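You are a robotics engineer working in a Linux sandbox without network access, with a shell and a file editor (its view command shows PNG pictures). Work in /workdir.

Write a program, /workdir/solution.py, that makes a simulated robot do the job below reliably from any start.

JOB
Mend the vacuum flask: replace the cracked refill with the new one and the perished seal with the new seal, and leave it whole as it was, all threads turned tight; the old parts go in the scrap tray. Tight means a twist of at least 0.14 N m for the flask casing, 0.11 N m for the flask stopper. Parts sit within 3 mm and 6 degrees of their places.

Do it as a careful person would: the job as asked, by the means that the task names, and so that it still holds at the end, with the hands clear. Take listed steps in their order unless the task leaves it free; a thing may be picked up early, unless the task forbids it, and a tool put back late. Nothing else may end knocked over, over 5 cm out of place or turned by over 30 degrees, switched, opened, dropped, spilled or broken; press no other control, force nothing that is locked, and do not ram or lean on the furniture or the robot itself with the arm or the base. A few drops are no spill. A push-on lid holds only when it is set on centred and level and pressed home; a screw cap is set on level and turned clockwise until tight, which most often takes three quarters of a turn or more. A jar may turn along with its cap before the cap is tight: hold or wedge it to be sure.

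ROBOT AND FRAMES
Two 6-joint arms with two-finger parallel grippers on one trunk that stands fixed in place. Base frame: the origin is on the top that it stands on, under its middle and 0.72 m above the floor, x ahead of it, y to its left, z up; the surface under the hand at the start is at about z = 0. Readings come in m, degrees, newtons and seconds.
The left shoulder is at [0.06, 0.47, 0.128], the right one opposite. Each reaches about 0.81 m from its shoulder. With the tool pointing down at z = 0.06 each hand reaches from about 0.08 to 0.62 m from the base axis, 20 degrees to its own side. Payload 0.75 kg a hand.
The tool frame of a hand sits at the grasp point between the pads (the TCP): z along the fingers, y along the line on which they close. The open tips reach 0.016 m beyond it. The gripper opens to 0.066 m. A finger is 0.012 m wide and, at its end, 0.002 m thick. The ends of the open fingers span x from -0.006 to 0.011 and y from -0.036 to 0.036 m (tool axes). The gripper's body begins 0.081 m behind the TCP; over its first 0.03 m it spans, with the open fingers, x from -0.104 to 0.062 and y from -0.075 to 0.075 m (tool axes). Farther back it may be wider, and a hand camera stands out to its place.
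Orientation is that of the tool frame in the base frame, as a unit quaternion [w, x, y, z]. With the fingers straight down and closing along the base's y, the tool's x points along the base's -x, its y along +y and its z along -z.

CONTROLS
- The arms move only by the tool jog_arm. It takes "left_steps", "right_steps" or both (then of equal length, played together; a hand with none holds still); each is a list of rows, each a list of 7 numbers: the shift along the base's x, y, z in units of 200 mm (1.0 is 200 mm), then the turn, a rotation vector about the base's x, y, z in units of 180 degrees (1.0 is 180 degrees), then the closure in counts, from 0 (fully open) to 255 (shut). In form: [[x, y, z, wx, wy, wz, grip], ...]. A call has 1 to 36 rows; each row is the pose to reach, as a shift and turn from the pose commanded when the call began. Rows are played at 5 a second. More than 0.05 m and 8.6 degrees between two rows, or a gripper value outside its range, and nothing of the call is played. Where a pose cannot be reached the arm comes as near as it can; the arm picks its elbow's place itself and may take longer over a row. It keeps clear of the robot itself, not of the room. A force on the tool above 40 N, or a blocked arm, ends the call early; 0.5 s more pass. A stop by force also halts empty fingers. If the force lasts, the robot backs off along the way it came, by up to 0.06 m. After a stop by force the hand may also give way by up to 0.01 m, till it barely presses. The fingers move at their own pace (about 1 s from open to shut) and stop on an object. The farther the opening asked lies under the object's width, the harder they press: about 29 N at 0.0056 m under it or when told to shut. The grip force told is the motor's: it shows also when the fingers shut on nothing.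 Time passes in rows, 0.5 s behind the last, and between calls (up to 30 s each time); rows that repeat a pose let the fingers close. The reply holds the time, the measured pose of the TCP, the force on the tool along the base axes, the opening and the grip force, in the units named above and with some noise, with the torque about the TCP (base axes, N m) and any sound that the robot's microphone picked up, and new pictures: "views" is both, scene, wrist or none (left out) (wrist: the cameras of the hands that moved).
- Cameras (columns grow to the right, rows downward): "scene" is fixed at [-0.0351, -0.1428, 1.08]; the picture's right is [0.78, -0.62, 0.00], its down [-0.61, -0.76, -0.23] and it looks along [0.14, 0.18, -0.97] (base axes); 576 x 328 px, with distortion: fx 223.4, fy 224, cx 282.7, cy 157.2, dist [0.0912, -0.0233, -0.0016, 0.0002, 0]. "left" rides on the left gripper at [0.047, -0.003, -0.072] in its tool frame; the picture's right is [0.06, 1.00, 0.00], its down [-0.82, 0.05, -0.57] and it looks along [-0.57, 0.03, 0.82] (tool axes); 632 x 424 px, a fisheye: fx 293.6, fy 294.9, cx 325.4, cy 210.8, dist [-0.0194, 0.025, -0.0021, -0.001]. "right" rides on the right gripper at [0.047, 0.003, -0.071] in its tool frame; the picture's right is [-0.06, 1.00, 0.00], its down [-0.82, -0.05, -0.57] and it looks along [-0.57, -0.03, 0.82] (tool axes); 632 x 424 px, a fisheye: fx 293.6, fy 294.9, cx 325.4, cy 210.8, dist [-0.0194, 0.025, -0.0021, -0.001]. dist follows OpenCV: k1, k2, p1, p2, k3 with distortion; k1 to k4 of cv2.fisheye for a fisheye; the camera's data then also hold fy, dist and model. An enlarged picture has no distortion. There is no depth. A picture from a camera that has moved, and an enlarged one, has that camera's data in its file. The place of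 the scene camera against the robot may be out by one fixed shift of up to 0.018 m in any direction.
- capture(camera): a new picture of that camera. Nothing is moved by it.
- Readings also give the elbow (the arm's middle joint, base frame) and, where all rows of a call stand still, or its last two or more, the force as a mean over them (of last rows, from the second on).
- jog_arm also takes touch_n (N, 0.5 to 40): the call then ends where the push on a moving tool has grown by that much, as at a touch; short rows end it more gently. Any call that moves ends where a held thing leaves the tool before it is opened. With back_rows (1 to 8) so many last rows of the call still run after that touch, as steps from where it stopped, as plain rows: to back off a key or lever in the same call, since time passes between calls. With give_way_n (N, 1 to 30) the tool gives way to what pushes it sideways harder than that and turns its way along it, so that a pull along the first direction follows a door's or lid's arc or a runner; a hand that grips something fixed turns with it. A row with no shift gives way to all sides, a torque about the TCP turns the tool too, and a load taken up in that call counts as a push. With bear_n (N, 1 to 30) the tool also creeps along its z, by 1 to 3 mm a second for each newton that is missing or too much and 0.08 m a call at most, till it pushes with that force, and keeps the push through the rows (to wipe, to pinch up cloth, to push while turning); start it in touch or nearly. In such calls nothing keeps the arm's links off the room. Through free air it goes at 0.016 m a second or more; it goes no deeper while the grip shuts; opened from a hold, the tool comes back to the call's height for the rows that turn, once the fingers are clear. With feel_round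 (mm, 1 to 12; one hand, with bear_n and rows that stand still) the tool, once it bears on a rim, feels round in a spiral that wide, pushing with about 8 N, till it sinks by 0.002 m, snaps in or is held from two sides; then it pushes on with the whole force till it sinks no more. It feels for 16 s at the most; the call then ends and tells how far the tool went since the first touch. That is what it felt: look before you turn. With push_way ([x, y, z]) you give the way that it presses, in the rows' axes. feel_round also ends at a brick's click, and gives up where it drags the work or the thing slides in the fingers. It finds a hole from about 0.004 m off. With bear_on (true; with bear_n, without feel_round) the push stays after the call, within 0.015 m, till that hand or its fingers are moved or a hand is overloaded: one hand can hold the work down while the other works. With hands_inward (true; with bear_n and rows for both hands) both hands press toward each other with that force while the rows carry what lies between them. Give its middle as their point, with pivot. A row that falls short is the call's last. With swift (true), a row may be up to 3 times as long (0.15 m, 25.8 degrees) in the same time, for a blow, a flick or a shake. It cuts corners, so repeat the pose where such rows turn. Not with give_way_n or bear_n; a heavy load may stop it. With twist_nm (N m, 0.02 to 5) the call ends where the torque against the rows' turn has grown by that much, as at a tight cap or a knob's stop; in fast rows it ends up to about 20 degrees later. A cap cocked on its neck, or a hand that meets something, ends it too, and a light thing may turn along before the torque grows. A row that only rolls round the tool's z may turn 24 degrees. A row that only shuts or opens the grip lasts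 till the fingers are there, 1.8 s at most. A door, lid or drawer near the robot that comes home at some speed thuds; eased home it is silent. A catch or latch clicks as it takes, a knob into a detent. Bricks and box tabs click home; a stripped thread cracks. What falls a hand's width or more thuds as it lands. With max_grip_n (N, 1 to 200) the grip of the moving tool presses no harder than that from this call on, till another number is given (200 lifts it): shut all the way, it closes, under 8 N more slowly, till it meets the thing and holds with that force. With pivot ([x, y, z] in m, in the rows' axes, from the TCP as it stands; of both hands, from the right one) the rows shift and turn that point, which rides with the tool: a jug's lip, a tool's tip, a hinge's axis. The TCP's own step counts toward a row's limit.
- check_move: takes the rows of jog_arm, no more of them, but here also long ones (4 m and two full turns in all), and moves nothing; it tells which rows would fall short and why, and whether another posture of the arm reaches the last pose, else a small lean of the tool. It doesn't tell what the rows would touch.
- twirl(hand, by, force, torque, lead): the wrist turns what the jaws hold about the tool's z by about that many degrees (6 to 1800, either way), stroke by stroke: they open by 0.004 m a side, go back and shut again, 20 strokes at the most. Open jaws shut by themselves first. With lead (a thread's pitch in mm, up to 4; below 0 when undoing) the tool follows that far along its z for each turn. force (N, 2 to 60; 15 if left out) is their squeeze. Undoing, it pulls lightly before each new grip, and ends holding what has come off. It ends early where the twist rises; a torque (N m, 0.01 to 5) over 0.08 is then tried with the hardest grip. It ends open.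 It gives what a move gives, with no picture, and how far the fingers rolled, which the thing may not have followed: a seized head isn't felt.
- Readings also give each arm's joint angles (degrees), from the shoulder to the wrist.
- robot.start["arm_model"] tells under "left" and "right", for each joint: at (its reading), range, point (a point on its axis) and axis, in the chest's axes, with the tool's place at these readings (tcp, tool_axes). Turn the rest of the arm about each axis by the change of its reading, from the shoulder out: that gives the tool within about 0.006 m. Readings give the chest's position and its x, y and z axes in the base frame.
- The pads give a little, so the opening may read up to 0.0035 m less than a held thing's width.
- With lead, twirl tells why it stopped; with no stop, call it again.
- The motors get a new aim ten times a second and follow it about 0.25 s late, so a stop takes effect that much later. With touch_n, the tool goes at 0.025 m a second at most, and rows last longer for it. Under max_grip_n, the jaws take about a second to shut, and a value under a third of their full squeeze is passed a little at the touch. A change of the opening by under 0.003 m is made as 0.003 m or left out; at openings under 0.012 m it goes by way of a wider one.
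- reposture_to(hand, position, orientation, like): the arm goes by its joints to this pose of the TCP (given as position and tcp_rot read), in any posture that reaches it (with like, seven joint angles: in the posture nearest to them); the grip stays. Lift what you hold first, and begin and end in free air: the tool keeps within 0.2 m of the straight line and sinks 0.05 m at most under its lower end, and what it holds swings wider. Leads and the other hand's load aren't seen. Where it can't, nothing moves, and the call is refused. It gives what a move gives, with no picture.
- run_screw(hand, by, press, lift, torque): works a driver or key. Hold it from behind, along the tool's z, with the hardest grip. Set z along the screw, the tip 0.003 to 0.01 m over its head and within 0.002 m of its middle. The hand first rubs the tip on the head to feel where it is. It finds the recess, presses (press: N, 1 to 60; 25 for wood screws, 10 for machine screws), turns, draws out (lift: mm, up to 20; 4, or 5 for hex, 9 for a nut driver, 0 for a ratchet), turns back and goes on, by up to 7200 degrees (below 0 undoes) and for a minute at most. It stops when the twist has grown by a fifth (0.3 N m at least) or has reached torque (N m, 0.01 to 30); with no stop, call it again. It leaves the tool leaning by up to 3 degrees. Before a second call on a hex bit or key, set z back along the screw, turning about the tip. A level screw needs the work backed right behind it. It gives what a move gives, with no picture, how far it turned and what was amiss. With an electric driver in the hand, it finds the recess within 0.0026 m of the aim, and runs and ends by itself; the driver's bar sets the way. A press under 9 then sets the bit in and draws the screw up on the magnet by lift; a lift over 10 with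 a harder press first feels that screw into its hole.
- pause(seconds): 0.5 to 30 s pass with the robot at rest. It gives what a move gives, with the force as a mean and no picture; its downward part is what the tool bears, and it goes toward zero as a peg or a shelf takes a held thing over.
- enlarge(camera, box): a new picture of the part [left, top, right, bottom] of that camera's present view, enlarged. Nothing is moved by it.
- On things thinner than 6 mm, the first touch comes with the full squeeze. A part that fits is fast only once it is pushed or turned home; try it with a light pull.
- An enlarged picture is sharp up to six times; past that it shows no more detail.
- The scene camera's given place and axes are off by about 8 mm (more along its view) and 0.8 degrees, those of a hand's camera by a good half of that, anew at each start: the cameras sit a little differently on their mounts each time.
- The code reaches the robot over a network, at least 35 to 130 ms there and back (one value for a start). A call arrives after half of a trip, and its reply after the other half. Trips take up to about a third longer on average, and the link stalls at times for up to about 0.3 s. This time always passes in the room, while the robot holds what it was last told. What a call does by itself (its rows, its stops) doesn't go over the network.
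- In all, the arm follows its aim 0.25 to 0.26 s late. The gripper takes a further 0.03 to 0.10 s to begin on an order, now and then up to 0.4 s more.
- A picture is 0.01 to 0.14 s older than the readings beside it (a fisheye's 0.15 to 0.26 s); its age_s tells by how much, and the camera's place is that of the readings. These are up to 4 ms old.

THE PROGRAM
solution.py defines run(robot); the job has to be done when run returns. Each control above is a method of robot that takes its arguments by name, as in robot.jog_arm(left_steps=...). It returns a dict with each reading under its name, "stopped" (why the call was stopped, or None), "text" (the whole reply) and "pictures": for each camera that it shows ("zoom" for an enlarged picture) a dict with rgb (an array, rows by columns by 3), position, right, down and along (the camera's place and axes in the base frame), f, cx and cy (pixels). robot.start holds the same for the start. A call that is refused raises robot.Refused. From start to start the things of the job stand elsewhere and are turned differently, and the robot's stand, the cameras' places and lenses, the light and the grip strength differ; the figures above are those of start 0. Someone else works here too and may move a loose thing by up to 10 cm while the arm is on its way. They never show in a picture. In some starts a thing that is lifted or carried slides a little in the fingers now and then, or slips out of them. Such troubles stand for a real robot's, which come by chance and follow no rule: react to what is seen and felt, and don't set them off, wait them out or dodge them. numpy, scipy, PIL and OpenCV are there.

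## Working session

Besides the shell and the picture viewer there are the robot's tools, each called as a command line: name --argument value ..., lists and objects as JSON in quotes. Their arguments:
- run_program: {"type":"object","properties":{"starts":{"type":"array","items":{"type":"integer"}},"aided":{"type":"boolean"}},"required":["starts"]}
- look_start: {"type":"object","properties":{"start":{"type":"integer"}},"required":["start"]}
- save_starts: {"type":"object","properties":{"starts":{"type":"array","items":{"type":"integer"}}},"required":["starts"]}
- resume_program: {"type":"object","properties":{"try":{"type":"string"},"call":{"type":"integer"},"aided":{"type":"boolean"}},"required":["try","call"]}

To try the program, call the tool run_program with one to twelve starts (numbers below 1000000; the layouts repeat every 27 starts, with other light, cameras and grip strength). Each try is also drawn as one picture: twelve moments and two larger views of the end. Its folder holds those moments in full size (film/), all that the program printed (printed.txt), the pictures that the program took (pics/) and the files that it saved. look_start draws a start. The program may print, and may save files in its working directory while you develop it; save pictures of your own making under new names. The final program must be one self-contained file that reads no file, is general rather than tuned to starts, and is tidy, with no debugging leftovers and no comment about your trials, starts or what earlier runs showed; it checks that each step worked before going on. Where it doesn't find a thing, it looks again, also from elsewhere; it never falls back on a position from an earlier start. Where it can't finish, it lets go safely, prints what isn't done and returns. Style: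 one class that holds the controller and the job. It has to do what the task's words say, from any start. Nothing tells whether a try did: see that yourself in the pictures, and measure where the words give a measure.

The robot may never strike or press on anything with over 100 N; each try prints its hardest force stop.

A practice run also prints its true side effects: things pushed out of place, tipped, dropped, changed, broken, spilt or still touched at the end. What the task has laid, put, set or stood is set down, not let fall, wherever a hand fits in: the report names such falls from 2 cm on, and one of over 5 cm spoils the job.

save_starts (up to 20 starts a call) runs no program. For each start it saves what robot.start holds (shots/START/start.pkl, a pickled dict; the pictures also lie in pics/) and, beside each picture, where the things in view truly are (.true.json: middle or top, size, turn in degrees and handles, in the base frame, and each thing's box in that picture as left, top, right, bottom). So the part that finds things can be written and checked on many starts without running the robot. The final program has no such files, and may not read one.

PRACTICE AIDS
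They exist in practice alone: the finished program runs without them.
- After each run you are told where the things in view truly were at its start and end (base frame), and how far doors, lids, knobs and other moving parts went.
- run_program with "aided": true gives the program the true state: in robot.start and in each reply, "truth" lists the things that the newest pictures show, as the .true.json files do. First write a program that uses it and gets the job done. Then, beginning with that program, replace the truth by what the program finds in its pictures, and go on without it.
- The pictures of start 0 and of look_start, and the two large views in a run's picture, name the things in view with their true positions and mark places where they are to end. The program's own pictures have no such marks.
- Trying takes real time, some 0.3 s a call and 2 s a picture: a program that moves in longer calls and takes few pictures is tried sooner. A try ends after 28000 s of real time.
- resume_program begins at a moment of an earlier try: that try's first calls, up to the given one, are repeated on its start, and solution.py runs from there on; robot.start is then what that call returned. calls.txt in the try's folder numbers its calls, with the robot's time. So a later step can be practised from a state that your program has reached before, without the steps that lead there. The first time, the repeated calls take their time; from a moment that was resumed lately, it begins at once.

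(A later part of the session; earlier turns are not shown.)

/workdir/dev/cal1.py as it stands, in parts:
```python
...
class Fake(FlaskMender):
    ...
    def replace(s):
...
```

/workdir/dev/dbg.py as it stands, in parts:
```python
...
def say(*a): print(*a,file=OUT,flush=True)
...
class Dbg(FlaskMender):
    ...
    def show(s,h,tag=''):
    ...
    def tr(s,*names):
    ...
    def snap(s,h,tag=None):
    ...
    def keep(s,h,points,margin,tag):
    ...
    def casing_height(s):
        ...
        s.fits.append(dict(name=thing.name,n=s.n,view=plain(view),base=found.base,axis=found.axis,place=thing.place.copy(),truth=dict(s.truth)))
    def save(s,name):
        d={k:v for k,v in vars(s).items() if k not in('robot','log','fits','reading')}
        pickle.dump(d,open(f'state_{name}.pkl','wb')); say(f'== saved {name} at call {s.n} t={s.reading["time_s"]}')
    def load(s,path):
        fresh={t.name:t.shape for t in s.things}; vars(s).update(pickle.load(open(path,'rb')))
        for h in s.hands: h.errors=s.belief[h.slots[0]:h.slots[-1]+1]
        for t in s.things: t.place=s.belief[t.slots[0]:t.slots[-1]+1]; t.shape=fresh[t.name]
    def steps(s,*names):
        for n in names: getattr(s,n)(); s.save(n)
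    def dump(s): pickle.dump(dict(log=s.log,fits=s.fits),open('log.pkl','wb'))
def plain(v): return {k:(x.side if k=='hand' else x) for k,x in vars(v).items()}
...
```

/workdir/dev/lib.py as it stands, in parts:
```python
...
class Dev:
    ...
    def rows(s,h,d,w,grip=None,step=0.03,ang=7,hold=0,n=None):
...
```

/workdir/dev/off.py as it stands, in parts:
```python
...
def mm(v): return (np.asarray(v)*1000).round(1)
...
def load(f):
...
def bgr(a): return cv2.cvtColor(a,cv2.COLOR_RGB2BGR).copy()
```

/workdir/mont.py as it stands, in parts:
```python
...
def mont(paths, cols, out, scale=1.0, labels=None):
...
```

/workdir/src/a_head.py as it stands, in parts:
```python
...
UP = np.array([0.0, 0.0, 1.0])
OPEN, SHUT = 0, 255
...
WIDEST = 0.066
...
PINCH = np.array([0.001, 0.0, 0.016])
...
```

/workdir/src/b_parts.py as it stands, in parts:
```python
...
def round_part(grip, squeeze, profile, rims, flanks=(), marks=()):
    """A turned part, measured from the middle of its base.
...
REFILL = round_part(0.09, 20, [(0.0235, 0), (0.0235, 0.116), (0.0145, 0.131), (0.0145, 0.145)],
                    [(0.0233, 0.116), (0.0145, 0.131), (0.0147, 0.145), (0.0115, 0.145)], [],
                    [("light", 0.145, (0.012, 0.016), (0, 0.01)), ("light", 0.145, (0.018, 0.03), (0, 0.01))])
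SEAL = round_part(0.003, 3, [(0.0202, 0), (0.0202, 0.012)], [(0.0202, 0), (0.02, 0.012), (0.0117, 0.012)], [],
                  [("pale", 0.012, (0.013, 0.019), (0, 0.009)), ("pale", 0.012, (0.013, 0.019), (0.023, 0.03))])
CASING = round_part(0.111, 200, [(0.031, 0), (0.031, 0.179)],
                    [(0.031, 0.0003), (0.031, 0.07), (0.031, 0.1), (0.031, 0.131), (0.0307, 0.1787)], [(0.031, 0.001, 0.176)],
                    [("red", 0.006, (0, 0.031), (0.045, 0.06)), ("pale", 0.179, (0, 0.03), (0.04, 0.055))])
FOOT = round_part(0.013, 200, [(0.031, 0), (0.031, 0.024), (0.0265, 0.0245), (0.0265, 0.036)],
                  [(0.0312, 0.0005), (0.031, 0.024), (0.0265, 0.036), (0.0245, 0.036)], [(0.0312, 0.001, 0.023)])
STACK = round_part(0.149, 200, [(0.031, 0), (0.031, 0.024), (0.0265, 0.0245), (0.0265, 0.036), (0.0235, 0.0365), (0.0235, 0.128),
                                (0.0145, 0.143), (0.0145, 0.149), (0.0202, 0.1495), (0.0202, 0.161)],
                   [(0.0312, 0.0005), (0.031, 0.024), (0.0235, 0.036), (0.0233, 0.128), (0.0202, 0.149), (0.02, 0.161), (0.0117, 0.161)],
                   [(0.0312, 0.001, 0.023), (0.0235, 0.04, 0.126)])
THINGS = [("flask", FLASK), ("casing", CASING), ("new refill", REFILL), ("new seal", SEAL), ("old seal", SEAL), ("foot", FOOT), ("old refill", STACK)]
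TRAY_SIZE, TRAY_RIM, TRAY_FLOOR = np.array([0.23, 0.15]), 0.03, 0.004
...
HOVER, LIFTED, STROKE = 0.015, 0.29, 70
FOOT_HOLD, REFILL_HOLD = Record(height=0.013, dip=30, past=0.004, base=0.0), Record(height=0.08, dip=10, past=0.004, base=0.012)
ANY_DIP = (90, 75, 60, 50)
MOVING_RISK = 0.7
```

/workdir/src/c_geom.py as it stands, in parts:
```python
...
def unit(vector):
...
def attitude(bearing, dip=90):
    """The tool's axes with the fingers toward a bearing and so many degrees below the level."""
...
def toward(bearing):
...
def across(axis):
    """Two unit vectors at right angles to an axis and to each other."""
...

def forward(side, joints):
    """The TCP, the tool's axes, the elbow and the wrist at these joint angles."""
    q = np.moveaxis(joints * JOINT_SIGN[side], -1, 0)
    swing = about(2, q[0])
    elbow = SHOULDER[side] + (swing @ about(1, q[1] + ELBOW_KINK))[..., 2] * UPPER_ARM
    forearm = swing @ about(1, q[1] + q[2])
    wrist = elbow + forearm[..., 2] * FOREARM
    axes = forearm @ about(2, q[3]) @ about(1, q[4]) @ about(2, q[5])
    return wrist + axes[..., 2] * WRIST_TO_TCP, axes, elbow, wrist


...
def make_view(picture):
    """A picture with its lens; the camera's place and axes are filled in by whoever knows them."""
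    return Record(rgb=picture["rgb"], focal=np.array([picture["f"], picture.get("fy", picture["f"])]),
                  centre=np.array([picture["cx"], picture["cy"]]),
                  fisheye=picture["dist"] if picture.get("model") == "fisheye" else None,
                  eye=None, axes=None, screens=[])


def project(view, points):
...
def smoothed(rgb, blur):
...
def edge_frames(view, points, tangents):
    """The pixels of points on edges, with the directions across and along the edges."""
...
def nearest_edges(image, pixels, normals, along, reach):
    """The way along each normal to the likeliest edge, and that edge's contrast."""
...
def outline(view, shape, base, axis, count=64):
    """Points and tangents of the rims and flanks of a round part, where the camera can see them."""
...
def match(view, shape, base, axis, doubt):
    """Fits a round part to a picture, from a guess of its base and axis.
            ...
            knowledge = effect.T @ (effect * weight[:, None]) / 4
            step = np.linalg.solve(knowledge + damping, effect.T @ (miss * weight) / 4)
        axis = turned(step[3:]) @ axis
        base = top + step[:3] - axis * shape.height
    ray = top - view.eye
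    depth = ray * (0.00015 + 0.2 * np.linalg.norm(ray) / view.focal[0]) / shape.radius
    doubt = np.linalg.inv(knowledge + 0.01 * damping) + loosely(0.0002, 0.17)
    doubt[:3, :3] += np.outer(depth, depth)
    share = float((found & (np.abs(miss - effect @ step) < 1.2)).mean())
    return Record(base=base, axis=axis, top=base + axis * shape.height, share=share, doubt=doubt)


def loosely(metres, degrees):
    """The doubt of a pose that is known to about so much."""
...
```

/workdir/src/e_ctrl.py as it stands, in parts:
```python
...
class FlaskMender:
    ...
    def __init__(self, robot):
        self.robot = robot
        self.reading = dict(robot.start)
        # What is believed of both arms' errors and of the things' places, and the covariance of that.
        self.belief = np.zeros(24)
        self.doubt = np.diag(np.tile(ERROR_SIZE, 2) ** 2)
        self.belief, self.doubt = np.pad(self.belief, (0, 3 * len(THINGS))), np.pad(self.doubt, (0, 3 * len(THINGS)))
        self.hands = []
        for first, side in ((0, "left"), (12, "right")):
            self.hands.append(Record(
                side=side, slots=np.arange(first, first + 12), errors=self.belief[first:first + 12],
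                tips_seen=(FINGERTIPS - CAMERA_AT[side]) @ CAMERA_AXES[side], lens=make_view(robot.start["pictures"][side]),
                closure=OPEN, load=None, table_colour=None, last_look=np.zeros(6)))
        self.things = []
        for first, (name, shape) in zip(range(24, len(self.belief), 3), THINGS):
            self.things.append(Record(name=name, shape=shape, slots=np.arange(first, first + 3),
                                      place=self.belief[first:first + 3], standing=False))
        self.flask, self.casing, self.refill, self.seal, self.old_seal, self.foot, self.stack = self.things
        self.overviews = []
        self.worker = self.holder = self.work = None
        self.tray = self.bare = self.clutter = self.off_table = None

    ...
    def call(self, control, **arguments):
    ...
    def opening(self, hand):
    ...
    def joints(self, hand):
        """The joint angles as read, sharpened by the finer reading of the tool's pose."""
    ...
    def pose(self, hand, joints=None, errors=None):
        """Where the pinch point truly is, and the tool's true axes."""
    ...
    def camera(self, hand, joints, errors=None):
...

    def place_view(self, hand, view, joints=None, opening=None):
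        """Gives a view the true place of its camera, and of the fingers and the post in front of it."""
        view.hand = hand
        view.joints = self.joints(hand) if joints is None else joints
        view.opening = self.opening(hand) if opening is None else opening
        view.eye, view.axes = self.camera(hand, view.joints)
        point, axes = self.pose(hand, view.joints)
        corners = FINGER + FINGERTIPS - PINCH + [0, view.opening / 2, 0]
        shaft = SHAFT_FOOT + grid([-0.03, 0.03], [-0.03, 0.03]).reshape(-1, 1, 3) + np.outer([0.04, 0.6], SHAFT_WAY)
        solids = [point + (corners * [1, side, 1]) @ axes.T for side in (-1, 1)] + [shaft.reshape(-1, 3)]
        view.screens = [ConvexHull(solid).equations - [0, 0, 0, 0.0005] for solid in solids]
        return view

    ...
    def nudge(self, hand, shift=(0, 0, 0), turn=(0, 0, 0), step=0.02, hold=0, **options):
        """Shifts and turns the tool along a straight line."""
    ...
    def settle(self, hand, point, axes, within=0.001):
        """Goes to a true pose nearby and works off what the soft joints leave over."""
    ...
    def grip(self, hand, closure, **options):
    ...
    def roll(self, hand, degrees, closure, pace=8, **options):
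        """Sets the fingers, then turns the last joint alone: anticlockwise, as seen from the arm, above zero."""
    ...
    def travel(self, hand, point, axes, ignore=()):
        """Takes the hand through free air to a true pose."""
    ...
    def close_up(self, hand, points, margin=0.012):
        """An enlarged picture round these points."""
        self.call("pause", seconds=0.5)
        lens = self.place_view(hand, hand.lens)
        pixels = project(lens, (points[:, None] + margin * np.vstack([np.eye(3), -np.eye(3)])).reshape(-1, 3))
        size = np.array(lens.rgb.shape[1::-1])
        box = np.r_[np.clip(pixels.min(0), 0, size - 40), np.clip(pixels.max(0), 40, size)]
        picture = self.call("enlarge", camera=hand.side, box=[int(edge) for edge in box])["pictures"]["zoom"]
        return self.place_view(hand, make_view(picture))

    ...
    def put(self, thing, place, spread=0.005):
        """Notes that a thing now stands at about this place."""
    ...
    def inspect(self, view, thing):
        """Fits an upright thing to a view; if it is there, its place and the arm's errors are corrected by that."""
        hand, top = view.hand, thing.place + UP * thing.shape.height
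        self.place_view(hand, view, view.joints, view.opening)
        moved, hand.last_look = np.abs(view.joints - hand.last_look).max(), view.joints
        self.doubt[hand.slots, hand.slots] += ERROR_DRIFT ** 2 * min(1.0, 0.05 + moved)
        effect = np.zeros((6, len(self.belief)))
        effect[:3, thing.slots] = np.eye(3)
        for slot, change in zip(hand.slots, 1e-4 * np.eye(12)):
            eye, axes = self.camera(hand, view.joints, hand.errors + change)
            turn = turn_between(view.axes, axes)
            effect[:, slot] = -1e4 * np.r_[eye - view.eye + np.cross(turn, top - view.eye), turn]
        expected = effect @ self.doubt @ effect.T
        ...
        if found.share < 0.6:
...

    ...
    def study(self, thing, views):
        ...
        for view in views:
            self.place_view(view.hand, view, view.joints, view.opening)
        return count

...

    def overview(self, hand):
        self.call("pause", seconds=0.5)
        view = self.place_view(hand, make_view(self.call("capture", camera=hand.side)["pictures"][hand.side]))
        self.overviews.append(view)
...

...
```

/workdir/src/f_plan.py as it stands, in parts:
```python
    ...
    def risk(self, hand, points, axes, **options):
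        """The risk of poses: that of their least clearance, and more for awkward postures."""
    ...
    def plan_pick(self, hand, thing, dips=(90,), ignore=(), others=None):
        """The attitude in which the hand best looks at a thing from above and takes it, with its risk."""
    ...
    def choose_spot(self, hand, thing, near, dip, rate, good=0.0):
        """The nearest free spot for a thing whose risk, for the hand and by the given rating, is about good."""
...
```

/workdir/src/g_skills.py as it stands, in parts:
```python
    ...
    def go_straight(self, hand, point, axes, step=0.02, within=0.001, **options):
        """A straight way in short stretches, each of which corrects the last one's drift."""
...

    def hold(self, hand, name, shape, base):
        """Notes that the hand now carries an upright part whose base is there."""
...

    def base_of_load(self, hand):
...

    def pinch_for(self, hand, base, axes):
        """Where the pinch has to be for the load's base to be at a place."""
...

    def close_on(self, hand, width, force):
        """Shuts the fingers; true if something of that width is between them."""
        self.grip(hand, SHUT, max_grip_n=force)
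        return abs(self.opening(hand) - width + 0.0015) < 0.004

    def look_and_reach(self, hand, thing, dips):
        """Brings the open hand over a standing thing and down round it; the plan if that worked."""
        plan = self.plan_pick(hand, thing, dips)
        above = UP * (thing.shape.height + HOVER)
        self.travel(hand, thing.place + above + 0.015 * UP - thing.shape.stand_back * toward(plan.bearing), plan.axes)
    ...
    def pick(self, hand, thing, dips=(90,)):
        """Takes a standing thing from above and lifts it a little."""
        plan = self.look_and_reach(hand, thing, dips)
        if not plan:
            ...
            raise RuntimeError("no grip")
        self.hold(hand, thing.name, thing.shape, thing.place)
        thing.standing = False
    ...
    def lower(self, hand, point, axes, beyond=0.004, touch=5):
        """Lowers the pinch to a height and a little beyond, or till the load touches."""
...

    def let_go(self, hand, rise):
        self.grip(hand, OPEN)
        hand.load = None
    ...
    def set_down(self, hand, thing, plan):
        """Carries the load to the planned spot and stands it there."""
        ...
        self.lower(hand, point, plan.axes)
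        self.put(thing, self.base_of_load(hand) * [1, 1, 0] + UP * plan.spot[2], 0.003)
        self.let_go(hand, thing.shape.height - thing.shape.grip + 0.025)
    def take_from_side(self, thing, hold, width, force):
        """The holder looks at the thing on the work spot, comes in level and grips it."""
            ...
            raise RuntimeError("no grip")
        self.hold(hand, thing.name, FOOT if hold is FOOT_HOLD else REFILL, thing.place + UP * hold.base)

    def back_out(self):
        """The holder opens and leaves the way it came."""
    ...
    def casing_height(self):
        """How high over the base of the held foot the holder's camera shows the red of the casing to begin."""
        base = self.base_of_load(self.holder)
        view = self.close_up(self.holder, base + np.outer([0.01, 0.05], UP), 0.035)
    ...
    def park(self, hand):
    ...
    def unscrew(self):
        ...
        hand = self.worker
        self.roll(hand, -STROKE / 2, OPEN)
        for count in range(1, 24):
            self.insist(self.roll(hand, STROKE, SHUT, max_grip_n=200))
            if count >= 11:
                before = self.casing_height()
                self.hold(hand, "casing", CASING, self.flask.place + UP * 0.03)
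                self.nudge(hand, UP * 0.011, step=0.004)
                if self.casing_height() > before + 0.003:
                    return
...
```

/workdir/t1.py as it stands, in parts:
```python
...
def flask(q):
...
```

```bash
cd /workdir; cut -c1-200 runs/025*/out.txt; python3 mont.py v/m.png 3 runs/025*/snap*.jpg
```

```text
   [109] casing edge 23.5
   [133] casing edge 30.8
   [136] casing edge 33.8
   [141] casing edge 30.5
   [144] casing edge 33.9
== saved unscrew at call 144 t=232.6
   !! [155] jog_arm ["stopped in row 5 (right hand): the force on the tool changed by as much as was asked; the commanded pose now lies on the row's line, as far along as the tool got"]
== saved park_casing at call 160 t=256.9
   T flask foot [0.237, -0.113, 0.018] yaw -147.0 tilt 0 [0.0, 0.036]
   T new refill [0.13, -0.18, 0.073] yaw 154.0 tilt 0 [0.0, 0.145]
   T new seal [-0.007, -0.247, 0.006] yaw 104.0 tilt 0 [0.0, 0.012]
   T flask casing [0.271, -0.217, 0.079] yaw -143.0 tilt 1 [0.0, 0.159]
   T flask cup [0.272, -0.217, 0.155] yaw -143.0 tilt 1 [0.131, 0.18]
   T cracked refill [0.237, -0.114, 0.085] yaw -150.0 tilt 0 [0.012, 0.157]
[ 266.6 -212.     0. ]
[167]  l p=[216.  -39.7 117.3] z=[ 16.6 -53.9] F=[0.7, -5.0, -3.0] T=[0.11, 0.07, 0.02] o=0.0659 gf=0.1
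   T flask foot [0.237, -0.113, 0.018] yaw -147.0 tilt 0 [0.0, 0.036]
   T cracked refill [0.237, -0.114, 0.085] yaw -150.0 tilt 0 [0.012, 0.157]
   T perished seal [0.237, -0.114, 0.155] yaw -150.0 tilt 0 [0.149, 0.161]
== saved x at call 182 t=276.6
```

View /workdir/v/m.png

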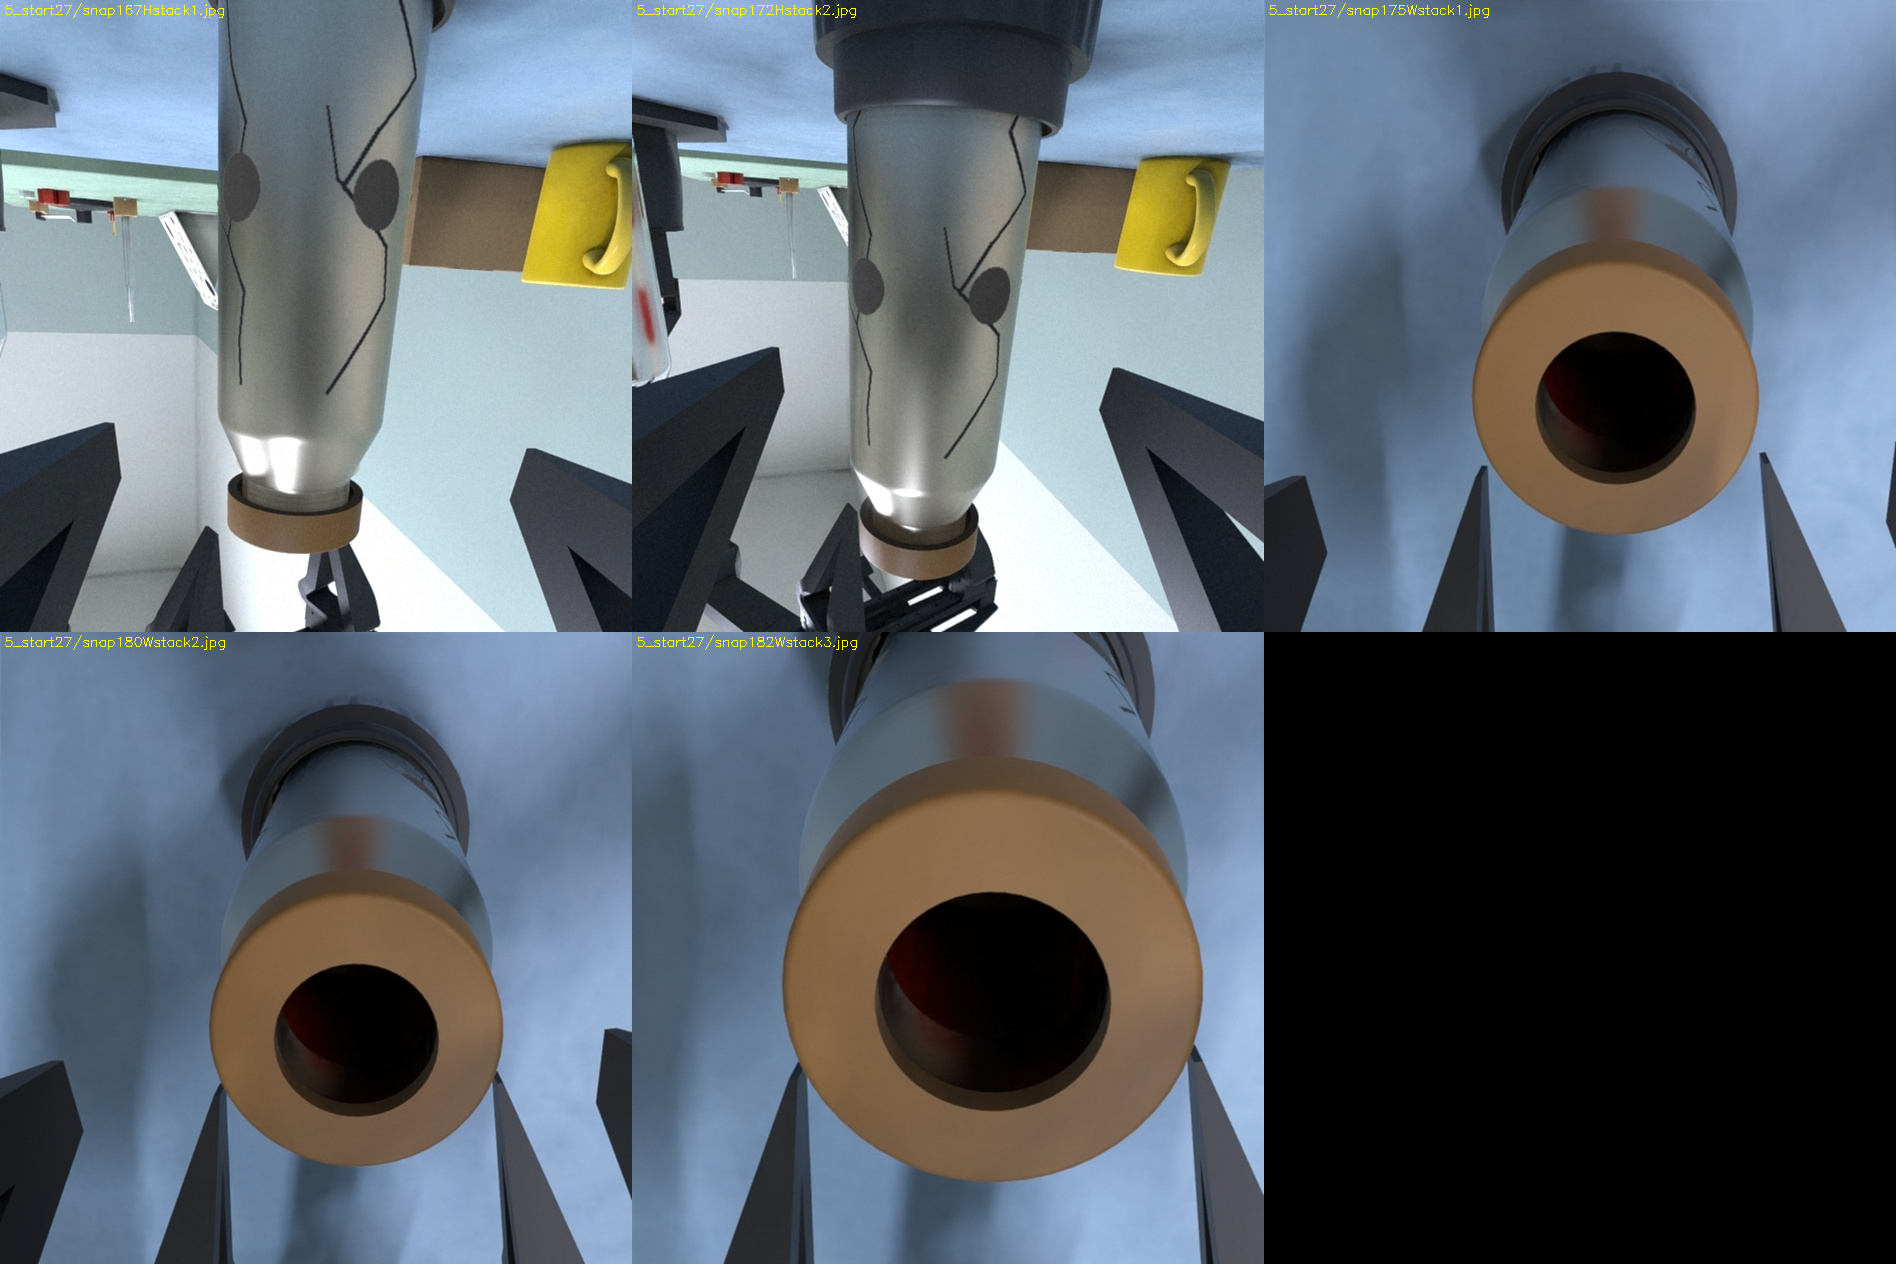

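```bash
cd /workdir && cat dev/rz.py dev/off.py
```

```text
from det import *
def truecal(f):
    d=load(f); s=Fake(d); s.put(s.flask,np.r_[d['truth']['flask casing']['centre'][:2],0],0.0005); s.study(s.flask,s.overviews); return d,s
def energy(items,rs,zs,half=70,step=0.8):
    E=np.zeros((len(zs),len(rs))); N=E.copy()
    for v,base,axis in items:
        im=smoothed(v.rgb,0.6); u,w=across(axis); e=v.eye-base; a=np.arctan2(e@w,e@u)+np.radians(np.linspace(-half,half,29))
        sp=np.outer(np.cos(a),u)+np.outer(np.sin(a),w)
        P=(base+rs[None,:,None,None]*sp+zs[:,None,None,None]*axis); T=np.broadcast_to(np.cross(axis,sp),P.shape)
        px,n,_=edge_frames(v,P.reshape(-1,3),T.reshape(-1,3)); sh=(len(zs),-1,2)
        c=np.linalg.norm(sample(im,(px+step*n).reshape(sh))-sample(im,(px-step*n).reshape(sh)),axis=-1).reshape(P.shape[:3])
        ok=in_sight(v,P); E+=(np.minimum(c,0.12)*ok).sum(-1); N+=ok.sum(-1)
    return E/(N+1)
def panel(E,rs,zs,k=6):
    im=cv2.applyColorMap((255*(E-E.min())/(E.max()-E.min())).astype(np.uint8),cv2.COLORMAP_JET); im=cv2.resize(im,None,fx=k,fy=k,interpolation=cv2.INTER_NEAREST)[::-1].copy()
    from scipy.ndimage import maximum_filter
    for i,j in np.argwhere((E==maximum_filter(E,7))&(E>E.min()+0.35*(E.max()-E.min()))): print('   r %.1f z %.1f  %.3f'%(rs[j]*1e3,zs[i]*1e3,E[i,j]))
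    return im
if __name__=='__main__':
    S=[truecal(f) for f in SURV]; ims=[]
    for name,rs,zs,half in(('post',np.arange(0.035,0.06,0.0005),np.arange(-0.01,0.075,0.001),80),('new refill',np.arange(0.008,0.03,0.0005),np.arange(0.095,0.155,0.0007),90)):
        items=[]
        for d,s in S:
            th=s.post if name=='post' else s.refill
            s.put(th,np.zeros(3) if name=='post' else np.r_[d['truth'][name]['centre'][:2],0])
            items+=[(v,th.place.copy(),UP) for v in s.overviews if s.shows(v,th)>0.7 and np.linalg.norm(v.eye-th.place)<0.55]
        print(name,len(items)); ims.append(panel(energy(items,rs,zs,half),rs,zs))
    mont(ims,3,'../v/a.png')
import sys,glob,pickle
sys.path.insert(0,'/workdir')
src=''.join(open(f).read() for f in sorted(glob.glob('/workdir/src/*.py')))
exec(compile(src,'src','exec'))
from mont import mont
np.set_printoptions(precision=4, suppress=True, linewidth=200)
def mm(v): return (np.asarray(v)*1000).round(1)
SURV=sorted(glob.glob('/workdir/runs/02[01]_start*/survey.pkl'))
def load(f):
    d=pickle.load(open(f,'rb')); d['views']=[Record(**v) for v in d['views']]; return d
def bgr(a): return cv2.cvtColor(a,cv2.COLOR_RGB2BGR).copy()
```

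```bash
cd /workdir && cat > dev/rims.py <<'E'
from off import *
def views(pat,names):
    out=[]
    for f in sorted(glob.glob(f'/workdir/runs/{pat}/log.pkl')):
        for d in pickle.load(open(f,'rb'))['fits']:
            if any(n in d['name'] for n in names): d['v']=Record(**d['view']); out.append(d)
    return out
def draw(v,shape,base,axis,im=None,col=(0,255,0)):
    im=bgr(v.rgb) if im is None else im
    for p in project(v,outline(v,shape,base,axis)[0]): cv2.circle(im,(int(p[0]*8),int(p[1]*8)),9,col,-1,cv2.LINE_AA,3)
    return im
def refine(items,shape,out='/workdir/v/m.png',cols=3,scale=0.7):
    ims=[]; rows={k:[] for k in range(len(shape.rims)+len(shape.flanks))}
    for d,base in items:
        v=d['v']; f=match(v,shape,np.array(base,float),UP,loosely(0.003,2)); im=smoothed(v.rgb,0.8)
        print(d['name'],d['n'],'share %.2f'%f.share,'base',mm(f.base),'top',mm(f.base+f.axis*shape.height),'tilt',np.degrees(f.axis[:2]).round(1),'sd',mm(np.sqrt(np.diag(f.doubt)[:3])) if f.share else '')
        ims.append(draw(v,shape,f.base,f.axis))
        for k in rows:
            sh=Record(**vars(shape)); n=len(shape.rims)
            sh.rims=[shape.rims[k]] if k<n else []; sh.flanks=[shape.flanks[k-n]] if k>=n else []
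            try: P,T=outline(v,sh,f.base,f.axis)
            except ValueError: continue
            if len(P)<4: continue
            px,nn,al=edge_frames(v,P,T); miss,c=nearest_edges(im,px,nn,al,5)
            rad=unit((P-f.base)-np.outer((P-f.base)@f.axis,f.axis))
            J=np.stack([((project(v,P+1e-5*e)-px)*nn).sum(1)/1e-2 for e in (rad,f.axis)],1)
            rows[k]+=[(*j,m,cc) for j,m,cc in zip(J,miss,c)]
    for k,r in rows.items():
        r=np.array(r); what=(list(shape.rims)+list(shape.flanks))[k]
        if not len(r): print(what,'unseen'); continue
        g=r[:,3]>0.025
        x=least_squares(lambda x:np.r_[r[g,:2]@x-r[g,2],x*1.0],np.zeros(2),loss='cauchy',f_scale=0.7).x
        print(mm(what),'n',len(r),'edge %.2f'%g.mean(),'good %.2f'%(g&(np.abs(r[:,2])<1.2)).mean(),'dr,dz',x.round(2),'then %.2f'%(g&(np.abs(r[:,:2]@x-r[:,2])<1.2)).mean())
    mont(ims,cols,out,scale,[d['name'] for d,_ in items])
E
cd dev && python3 - <<'E'
from rims import *
V=views('025*',['stack'])
refine([(d,[0.238,-0.11,0]) for d in V],STACK)
E
```

```text
Hstack1 167 share 0.86 base [ 236.4 -110.3    0.2] top [ 236.9 -110.9  161.2] tilt [ 0.2 -0.2] sd [0.5 1.2 0.6]
Hstack2 172 share 0.78 base [ 236.7 -110.6   -0.1] top [ 236.  -109.3  160.9] tilt [-0.3  0.5] sd [0.4 1.  0.8]
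Wstack1 175 share 0.56 base [ 235.2 -109.8    0.8] top [ 234.9 -110.8  161.8] tilt [-0.1 -0.4] sd [0.2 0.4 0.8]
Wstack2 180 share 0.58 base [ 235.3 -109.7    0.3] top [ 234.6 -110.9  161.3] tilt [-0.3 -0.4] sd [0.2 0.3 0.7]
Wstack3 182 share 0.51 base [ 234.9 -110.1    1. ] top [ 234.9 -110.9  162. ] tilt [ 0.  -0.3] sd [0.2 0.3 0.6]
[31.2  0.5] n 48 edge 0.77 good 0.29 dr,dz [ 0.08 -0.2 ] then 0.27
[31. 24.] n 126 edge 0.94 good 0.48 dr,dz [ 0.15 -0.03] then 0.52
[23.5 36. ] n 60 edge 1.00 good 0.63 dr,dz [0.18 3.39] then 0.72
[ 23.3 128. ] n 168 edge 0.84 good 0.54 dr,dz [-0.02 -0.29] then 0.54
[ 20.2 149. ] n 172 edge 0.97 good 0.86 dr,dz [0.04 0.07] then 0.89
[ 20. 161.] n 258 edge 1.00 good 0.66 dr,dz [0.03 0.03] then 0.67
[ 11.7 161. ] n 192 edge 0.70 good 0.19 dr,dz [-0.39  0.34] then 0.55
[31.2  1.  23. ] n 53 edge 1.00 good 0.49 dr,dz [-0.03  0.  ] then 0.55
[ 23.5  40.  126. ] n 430 edge 0.98 good 0.80 dr,dz [-0.04  0.  ] then 0.80
```

View /workdir/v/m.png

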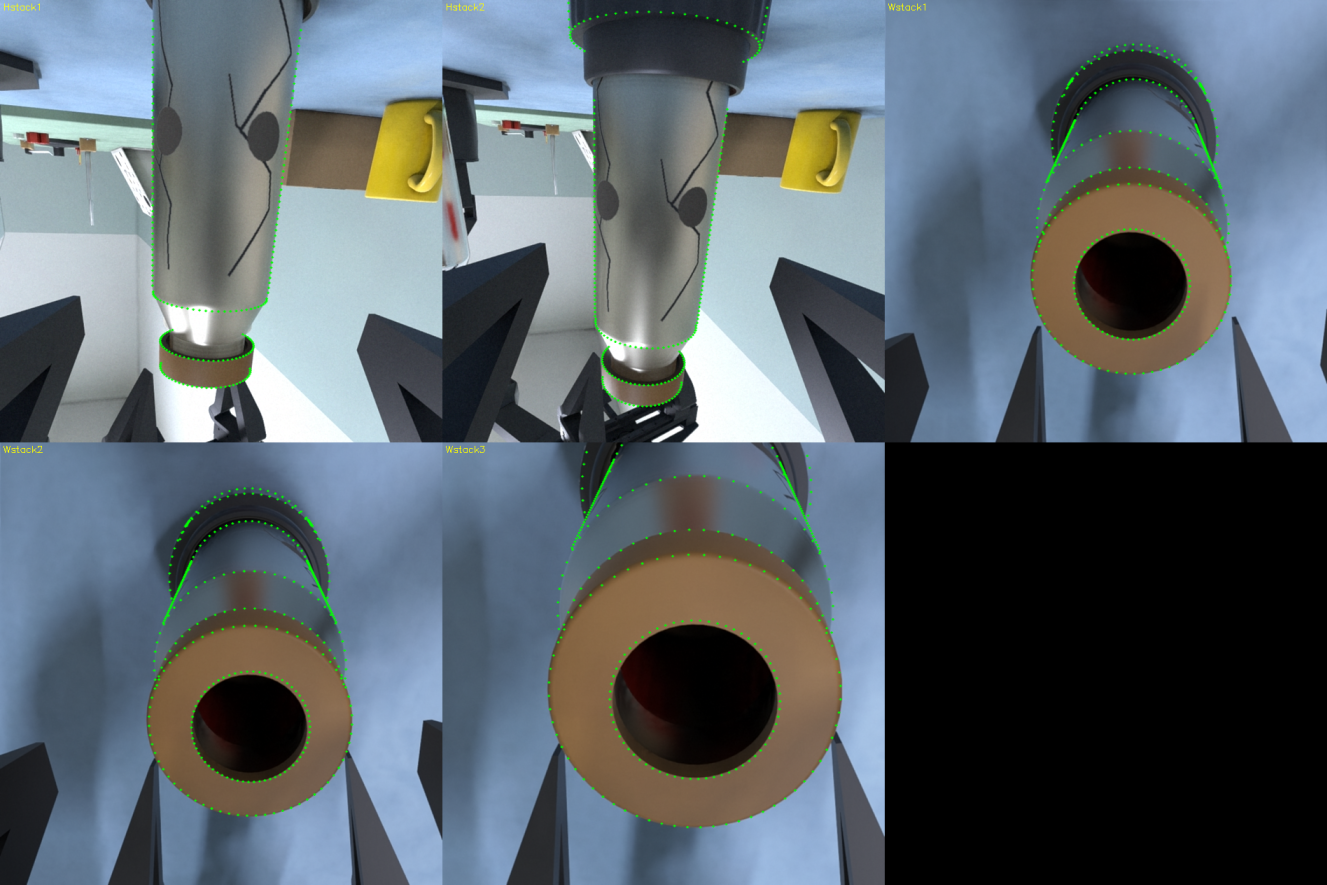

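```bash
cd /workdir && python3 - <<'E'
p='src/c_geom.py'; t=open(p).read()
t=t.replace("    share = float((found & (np.abs(miss - effect @ step) < 1.2)).mean())","    slack = np.maximum(1.2, 0.0003 * np.linalg.norm(slide, axis=1))\n    share = float((found & (np.abs(miss - effect @ step) < slack)).mean())")
open(p,'w').write(t)
p='src/b_parts.py'; t=open(p).read()
t=t.replace("[(0.0202, 0), (0.0202, 0.012)], [(0.0202, 0), (0.02, 0.012), (0.0117, 0.012)]","[(0.0205, 0), (0.0205, 0.012)], [(0.0204, 0), (0.0203, 0.0118), (0.0115, 0.012)]")
a=t.index("STACK ="); b=t.index("THINGS")
t=t[:a]+'''STACK = round_part(0.149, 200, [(0.031, 0), (0.031, 0.024), (0.0265, 0.0245), (0.0265, 0.036), (0.0235, 0.0365), (0.0235, 0.128),
                                (0.0145, 0.143), (0.0145, 0.149), (0.0205, 0.1495), (0.0205, 0.161)],
                   [(0.031, 0.024), (0.0233, 0.128), (0.0204, 0.149), (0.0203, 0.1608), (0.0115, 0.161)], [(0.0235, 0.04, 0.126)])
'''+t[b:]
open(p,'w').write(t)
E
cd dev && python3 - <<'E'
from rims import *
V=views('025*',['stack'])
refine([(d,[0.238,-0.11,0]) for d in V],STACK)
E
```

```text
Hstack1 167 share 0.89 base [ 236.4 -110.4    0.2] top [ 237.  -111.   161.2] tilt [ 0.2 -0.2] sd [0.5 1.2 0.6]
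Hstack2 172 share 0.82 base [ 236.6 -110.4   -0.1] top [ 236.1 -109.5  160.9] tilt [-0.2  0.3] sd [0.4 1.  0.8]
Wstack1 175 share 0.81 base [ 235.1 -110.5   -0.5] top [ 234.9 -110.1  160.5] tilt [-0.1  0.2] sd [0.2 0.4 0.8]
Wstack2 180 share 0.80 base [ 235.  -110.6   -0.6] top [ 234.7 -110.2  160.4] tilt [-0.1  0.2] sd [0.2 0.3 0.7]
Wstack3 182 share 0.72 base [ 235.  -110.6   -0.4] top [ 234.8 -110.1  160.6] tilt [-0.1  0.2] sd [0.2 0.3 0.6]
[31. 24.] n 130 edge 0.95 good 0.22 dr,dz [-0.57 -0.26] then 0.44
[ 23.3 128. ] n 166 edge 0.83 good 0.42 dr,dz [ 0.18 -0.75] then 0.57
[ 20.4 149. ] n 172 edge 0.97 good 0.66 dr,dz [ 0.16 -0.06] then 0.91
[ 20.3 160.8] n 258 edge 1.00 good 0.83 dr,dz [ 0.04 -0.04] then 0.86
[ 11.5 161. ] n 192 edge 1.00 good 1.00 dr,dz [-0.03  0.04] then 1.00
[ 23.5  40.  126. ] n 430 edge 0.99 good 0.90 dr,dz [-0.01  0.  ] then 0.90
```

```bash
cd /workdir && tail -3 runs/025*/calls.txt | cut -c1-150; python3 - <<'E'
p='/workdir/src/b_parts.py'; t=open(p).read()
t=t.replace("[(0.031, 0.024), (0.0233, 0.128), (0.0204, 0.149), (0.0203, 0.1608)","[(0.0306, 0.024), (0.0235, 0.1275), (0.0205, 0.149), (0.0203, 0.1608)")
t=t.replace("[(0.0204, 0), (0.0203, 0.0118)","[(0.0205, 0), (0.0203, 0.0118)")
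t=t.replace("ANY_DIP =","SOCKET_FLOOR, SEAL_SEAT, THREAD_START = 0.012, 0.149, 0.03\nANY_DIP =")
open(p,'w').write(t)

p='/workdir/src/e_ctrl.py'; t=open(p).read()
t=t.replace('''        view.screens = [ConvexHull(solid)''','''        if hand.load and joints is None:
            base, axis = self.load_pose(hand)
            u, v = across(axis)
            ring = hand.load.shape.radius * toward(np.arange(0, 360, 30))[:, :2] @ [u, v]
            solids.append(np.vstack([base + ring, base + ring + axis * hand.load.shape.height]))
        view.screens = [ConvexHull(solid)''')
t=t.replace("if hand.load and joints is None:","if hand.load and view.loaded:")
t=t.replace("eye=None, axes=None, screens=[])","eye=None, axes=None, screens=[])")
t=t.replace('''    def place_view(self, hand, view, joints=None, opening=None):
        """Gives a view the true place of its camera, and of the fingers and the post in front of it."""
        view.hand = hand
        view.joints = self.joints(hand) if joints is None else joints
        view.opening = self.opening(hand) if opening is None else opening
        view.eye, view.axes = self.camera(hand, view.joints)
''','''    def load_pose(self, hand):
        """The base and the axis of what the hand holds."""
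        point, axes = self.pose(hand)
        return point + axes @ hand.load.base, axes @ hand.load.axis

    def fresh_view(self, hand, picture):
        view = make_view(picture)
        view.hand, view.joints, view.opening, view.load = hand, self.joints(hand), self.opening(hand), hand.load
        return self.place_view(view)

    def place_view(self, view):
        """Gives a view the true place of its camera, and of the fingers, the load and the post in front of it."""
        hand = view.hand
        view.eye, view.axes = self.camera(hand, view.joints)
''')
t=t.replace('''        if hand.load and view.loaded:
            base, axis = self.load_pose(hand)
            u, v = across(axis)
            ring = hand.load.shape.radius * toward(np.arange(0, 360, 30))[:, :2] @ [u, v]
            solids.append(np.vstack([base + ring, base + ring + axis * hand.load.shape.height]))
''','''        if view.load:
            ring = view.load.base + view.load.shape.radius * toward(np.arange(0, 360, 30))[:, :2] @ across(view.load.axis)
            solids.append(point + np.vstack([ring, ring + view.load.axis * view.load.shape.height]) @ axes.T)
''')
t=t.replace("self.place_view(view.hand, view, view.joints, view.opening)","self.place_view(view)").replace("self.place_view(hand, view, view.joints, view.opening)","self.place_view(view)")
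t=t.replace("lens = self.place_view(hand, hand.lens)",'lens = self.fresh_view(hand, hand.lens)')
t=t.replace('lens=make_view(robot.start["pictures"][side])','lens=robot.start["pictures"][side]')
t=t.replace("return self.place_view(hand, make_view(picture))","return self.fresh_view(hand, picture)")
t=t.replace('view = self.place_view(hand, make_view(self.call("capture", camera=hand.side)["pictures"][hand.side]))','view = self.fresh_view(hand, self.call("capture", camera=hand.side)["pictures"][hand.side])')
t=t.replace('''    def overview(self, hand):''','''    def sight_load(self, viewer, carrier, heights):
        """Looks at a stretch of a held part to learn how it sits in the fingers; true if it was seen."""
        shape, (base, axis) = carrier.load.shape, self.load_pose(carrier)
        view = self.close_up(viewer, base + np.outer(heights, axis), shape.radius + 0.008)
        if viewer is carrier:
            view.screens.pop()
        found = match(view, shape, *self.load_pose(carrier), loosely(0.003, 2))
        self.debug_load(view, carrier, found)
        if found.share > 0.55:
            self.hold(carrier, shape, found.base, found.axis)
        return found.share > 0.55

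    def overview(self, hand):''')
open(p,'w').write(t)

p='/workdir/src/g_skills.py'; t=open(p).read()
a=t.index("    def hold(self"); b=t.index("    def pinch_for")
t=t[:a]+'''    def hold(self, hand, shape, base, axis=UP):
        """Notes that the hand now carries a part whose base is there."""
        point, axes = self.pose(hand)
        heights = np.linspace(min(shape.radius, shape.height / 2), max(shape.height - shape.radius, shape.height / 2), 5)
        middles = (base + np.outer(heights, axis) - point) @ axes + PINCH
        hand.load = Record(shape=shape, base=(base - point) @ axes, axis=axis @ axes,
                           balls=np.column_stack([middles, [shape.radius] * 5]))

'''+t[b:]
t=t.replace("self.base_of_load(hand)","self.load_pose(hand)[0]").replace("self.base_of_load(self.holder)","self.load_pose(self.holder)[0]")
t=t.replace("self.hold(hand, thing.name, thing.shape, thing.place)","self.hold(hand, thing.shape, thing.place)").replace("self.hold(hand, thing.name, FOOT if","self.hold(hand, FOOT if").replace('self.hold(hand, "casing", CASING, self.flask.place + UP * 0.03)','self.hold(hand, CASING, self.flask.place + UP * THREAD_START)')
t=t.replace('''                before = self.casing_height()
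''','').replace("if self.casing_height() > before + 0.003:","if self.casing_height() > closed + 0.0105:").replace("UP * 0.011","UP * 0.018").replace("        self.roll(hand, -STROKE / 2, OPEN)\n","        closed = self.casing_height()\n        self.roll(hand, -STROKE / 2, OPEN)\n")
t+='''
    def pull_old_seal(self):
        """The holder keeps the old refill down while the worker pulls the seal off its neck."""
        hand, axes = self.worker, attitude(self.work.bearing + 180)
        self.back_out()
        self.take_from_side(self.stack, REFILL_HOLD, 2 * REFILL.radius, REFILL.squeeze)
        self.look_and_reach(hand, self.stack, Record(axes=axes, bearing=self.work.bearing + 180))
        self.grip(hand, SHUT, max_grip_n=200)
        self.hold(hand, SEAL, self.stack.place + UP * SEAL_SEAT)
        held = self.pose(self.holder)
        for _ in range(9):
            self.nudge(self.holder, -0.0025 * UP)
            self.nudge(hand, 0.006 * UP, step=0.003)
            self.show(hand); self.show(self.holder)
            if self.opening(hand) < 0.025:
                break
        self.settle(self.holder, *held, 0.002)
        self.go_straight(hand, self.stack.place + UP * 0.18, axes, within=None)
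        self.grip(hand, closure_for(0.034))

    def hand_over_old_seal(self):
        hand = self.worker
        rate = lambda: self.plan_pick(self.holder, self.old_seal, ANY_DIP[:3], others=[]).risk
        plan = self.choose_spot(hand, self.old_seal, self.work.spot, 90, rate, 0.2)
        say(plan)
        self.set_down(hand, self.old_seal, plan)
        self.park(hand)

    def plan_tray(self, end, dip):
        """The holder's best attitude over one end of the tray, with the spot there and the risk."""
        spot = self.tray.place + end * toward(self.tray.bearing) + TRAY_FLOOR * UP
        offsets = np.array([0, 10, -10, 20, -20] * 2)
        axes = attitude(self.tray.bearing + offsets + np.repeat([0, 180], 5), dip)
        risks = self.risk(self.holder, spot + 0.07 * UP + np.zeros((10, 3)), axes, others=[]) + 0.01 * np.abs(offsets)
        return Record(spot=spot, axes=axes[risks.argmin()], risk=risks.min())

    def lay_in_tray(self, plan):
        hand = self.holder
        shape, axis = hand.load.shape, plan.axes @ hand.load.axis
        middle = plan.spot + UP * (shape.height / 2 * abs(axis[2]) + shape.radius * np.hypot(*axis[:2]))
        point = self.pinch_for(hand, middle - axis * shape.height / 2, plan.axes)
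        self.travel(hand, point + UP * 0.05, plan.axes)
        self.go_straight(hand, point + UP * 0.01, plan.axes, within=None)
        self.lower(hand, point, plan.axes)
        self.let_go(hand, 0.07, closure_for(2 * shape.radius + 0.012))

    def scrap_refill(self):
        hand = self.holder
        self.work.end = min((1, -1), key=lambda end: self.plan_tray(0.025 * end, 100).risk + self.plan_tray(-0.078 * end, 90).risk)
        point, axes = self.pose(hand)
        self.go_straight(hand, point + 0.045 * UP, axes, within=None)
        self.stack.standing = False
        self.put(self.foot, self.stack.place, 0.002)
        self.lay_in_tray(self.plan_tray(0.025 * self.work.end, 100))

    def scrap_seal(self):
        self.grip(self.holder, OPEN)
        self.pick(self.holder, self.old_seal, ANY_DIP[:3])
        self.lay_in_tray(self.plan_tray(-0.078 * self.work.end, 90))
        self.grip(self.holder, OPEN)
'''
t=t.replace('''    def let_go(self, hand, rise):
        self.grip(hand, OPEN)''','''    def let_go(self, hand, rise, closure=OPEN):
        self.grip(hand, closure)''')
t=t.replace('''    def look_and_reach(self, hand, thing, dips):''','''    def look_and_reach(self, hand, thing, plan):''').replace('''        plan = self.plan_pick(hand, thing, dips)
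        above = UP''','''        above = UP''').replace("plan = self.look_and_reach(hand, thing, dips)","plan = self.look_and_reach(hand, thing, self.plan_pick(hand, thing, dips))")
t=t.replace('''        self.grip(hand, SHUT, max_grip_n=force)
        return abs(self.opening(hand) - width + 0.0015) < 0.004''','''        self.grip(hand, SHUT if force > 5 else closure_for(width - 0.004), max_grip_n=force if force > 5 else 200)
        self.show(hand, 'grip')
        return abs(self.opening(hand) - width + 0.0015) < 0.004''')
open(p,'w').write(t)

p='/workdir/src/c_geom.py'; t=open(p).read()
t=t.replace('''def forward(side''','''def closure_for(width):
    return round(SHUT * (1 - width / WIDEST))


def forward(side''')
open(p,'w').write(t)

p='/workdir/dev/dbg.py'; t=open(p).read()
t=t.replace("    def save(s,name):",'''    def debug_load(s,view,carrier,found):
        b,a=s.load_pose(carrier); shape=carrier.load.shape; im=cv2.cvtColor(view.rgb,cv2.COLOR_RGB2BGR).copy()
        for p in project(view,outline(view,shape,found.base,found.axis)[0]): cv2.circle(im,(int(p[0]*8),int(p[1]*8)),9,(0,255,0),-1,cv2.LINE_AA,3)
        cv2.imwrite(f'fit{s.n:03d}.jpg',im)
        say(f'   [{s.n}] load {view.hand.side[0]} sees {carrier.side[0]} {found.share:.2f} base',mm(found.base),'off',mm(found.base-b),'tilt',np.degrees(found.axis[:2]).round(1),'was',np.degrees(a[:2]).round(1))
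        s.fits.append(dict(name='load',n=s.n,view=plain(view),base=found.base,axis=found.axis,place=b,truth=dict(s.truth)))
    def save(s,name):''')
t=t.replace("        for t in s.things: t.place=","""        for h in s.hands:
            if not isinstance(h.lens,dict): h.lens=dict(rgb=h.lens.rgb,f=h.lens.focal[0],fy=h.lens.focal[1],cx=h.lens.centre[0],cy=h.lens.centre[1],dist=h.lens.fisheye,model='fisheye')
            if h.load and not hasattr(h.load,'shape'): h.load.shape=FOOT
        for v in s.overviews: v.load=getattr(v,'load',None)
        for t in s.things: t.place=""")
open(p,'w').write(t)
E
cat > dev/x5.py <<'E'
def main(s):
    s.load('/workdir/runs/025_start27/state_park_casing.pkl')
    W,H=s.worker,s.holder
    s.steps('pull_old_seal'); s.keep(W,[s.pose(W)[0]],0.04,'oldseal'); s.show(W); s.tr('perished','cracked','foot')
    s.steps('hand_over_old_seal','scrap_refill'); s.snap(H); s.tr('perished','cracked','foot')
    s.steps('scrap_seal'); s.snap(H); s.tr('perished','cracked','foot')
E
dev/m.sh dev/x5.py
```

```text
180 275.6 s enlarge
181 276.6 s pause
182 276.7 s enlarge
```

resume_program --try "025_start27" --call 160 --aided true

```text
start 27: the program ran to its end; ended at 354 s after 71 calls; force stops 0; side effects: none; picture: runs/026_start27/film.png
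truly, at the start (base frame, m): flask foot middle [0.109, -0.063, 0.018], turned -128.0 degrees; new refill middle [0.13, -0.18, 0.073], turned 154.0 degrees; new seal middle [-0.007, -0.247, 0.006], turned 104.0 degrees; flask casing middle [0.109, -0.063, 0.103], turned -128.0 degrees; flask cup middle [0.109, -0.063, 0.179], turned -128.0 degrees; scrap tray top [0.128, 0.215, 0.004], turned -118.0 degrees; leaflet middle [0.479, 0.143, 0.133], turned -79.0 degrees; scrap tray middle [0.128, 0.215, 0.015], turned -118.0 degrees; mug middle [0.55, -0.37, 0.048], turned 110.0 degrees
truly, at the end (base frame, m): flask foot middle [0.238, -0.116, 0.018], turned -147.0 degrees; new refill middle [0.13, -0.18, 0.073], turned 154.0 degrees; new seal middle [-0.007, -0.247, 0.006], turned 104.0 degrees; flask casing middle [0.271, -0.217, 0.079], turned -143.0 degrees; flask cup middle [0.271, -0.217, 0.155], turned -143.0 degrees; cracked refill middle [0.163, 0.196, 0.036], turned -117.0 degrees; perished seal middle [0.299, -0.105, 0.006], turned -117.0 degrees; scrap tray top [0.128, 0.215, 0.004], turned -118.0 degrees; scrap tray middle [0.128, 0.215, 0.015], turned -118.0 degrees; mug middle [0.55, -0.37, 0.048], turned 110.0 degrees
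```

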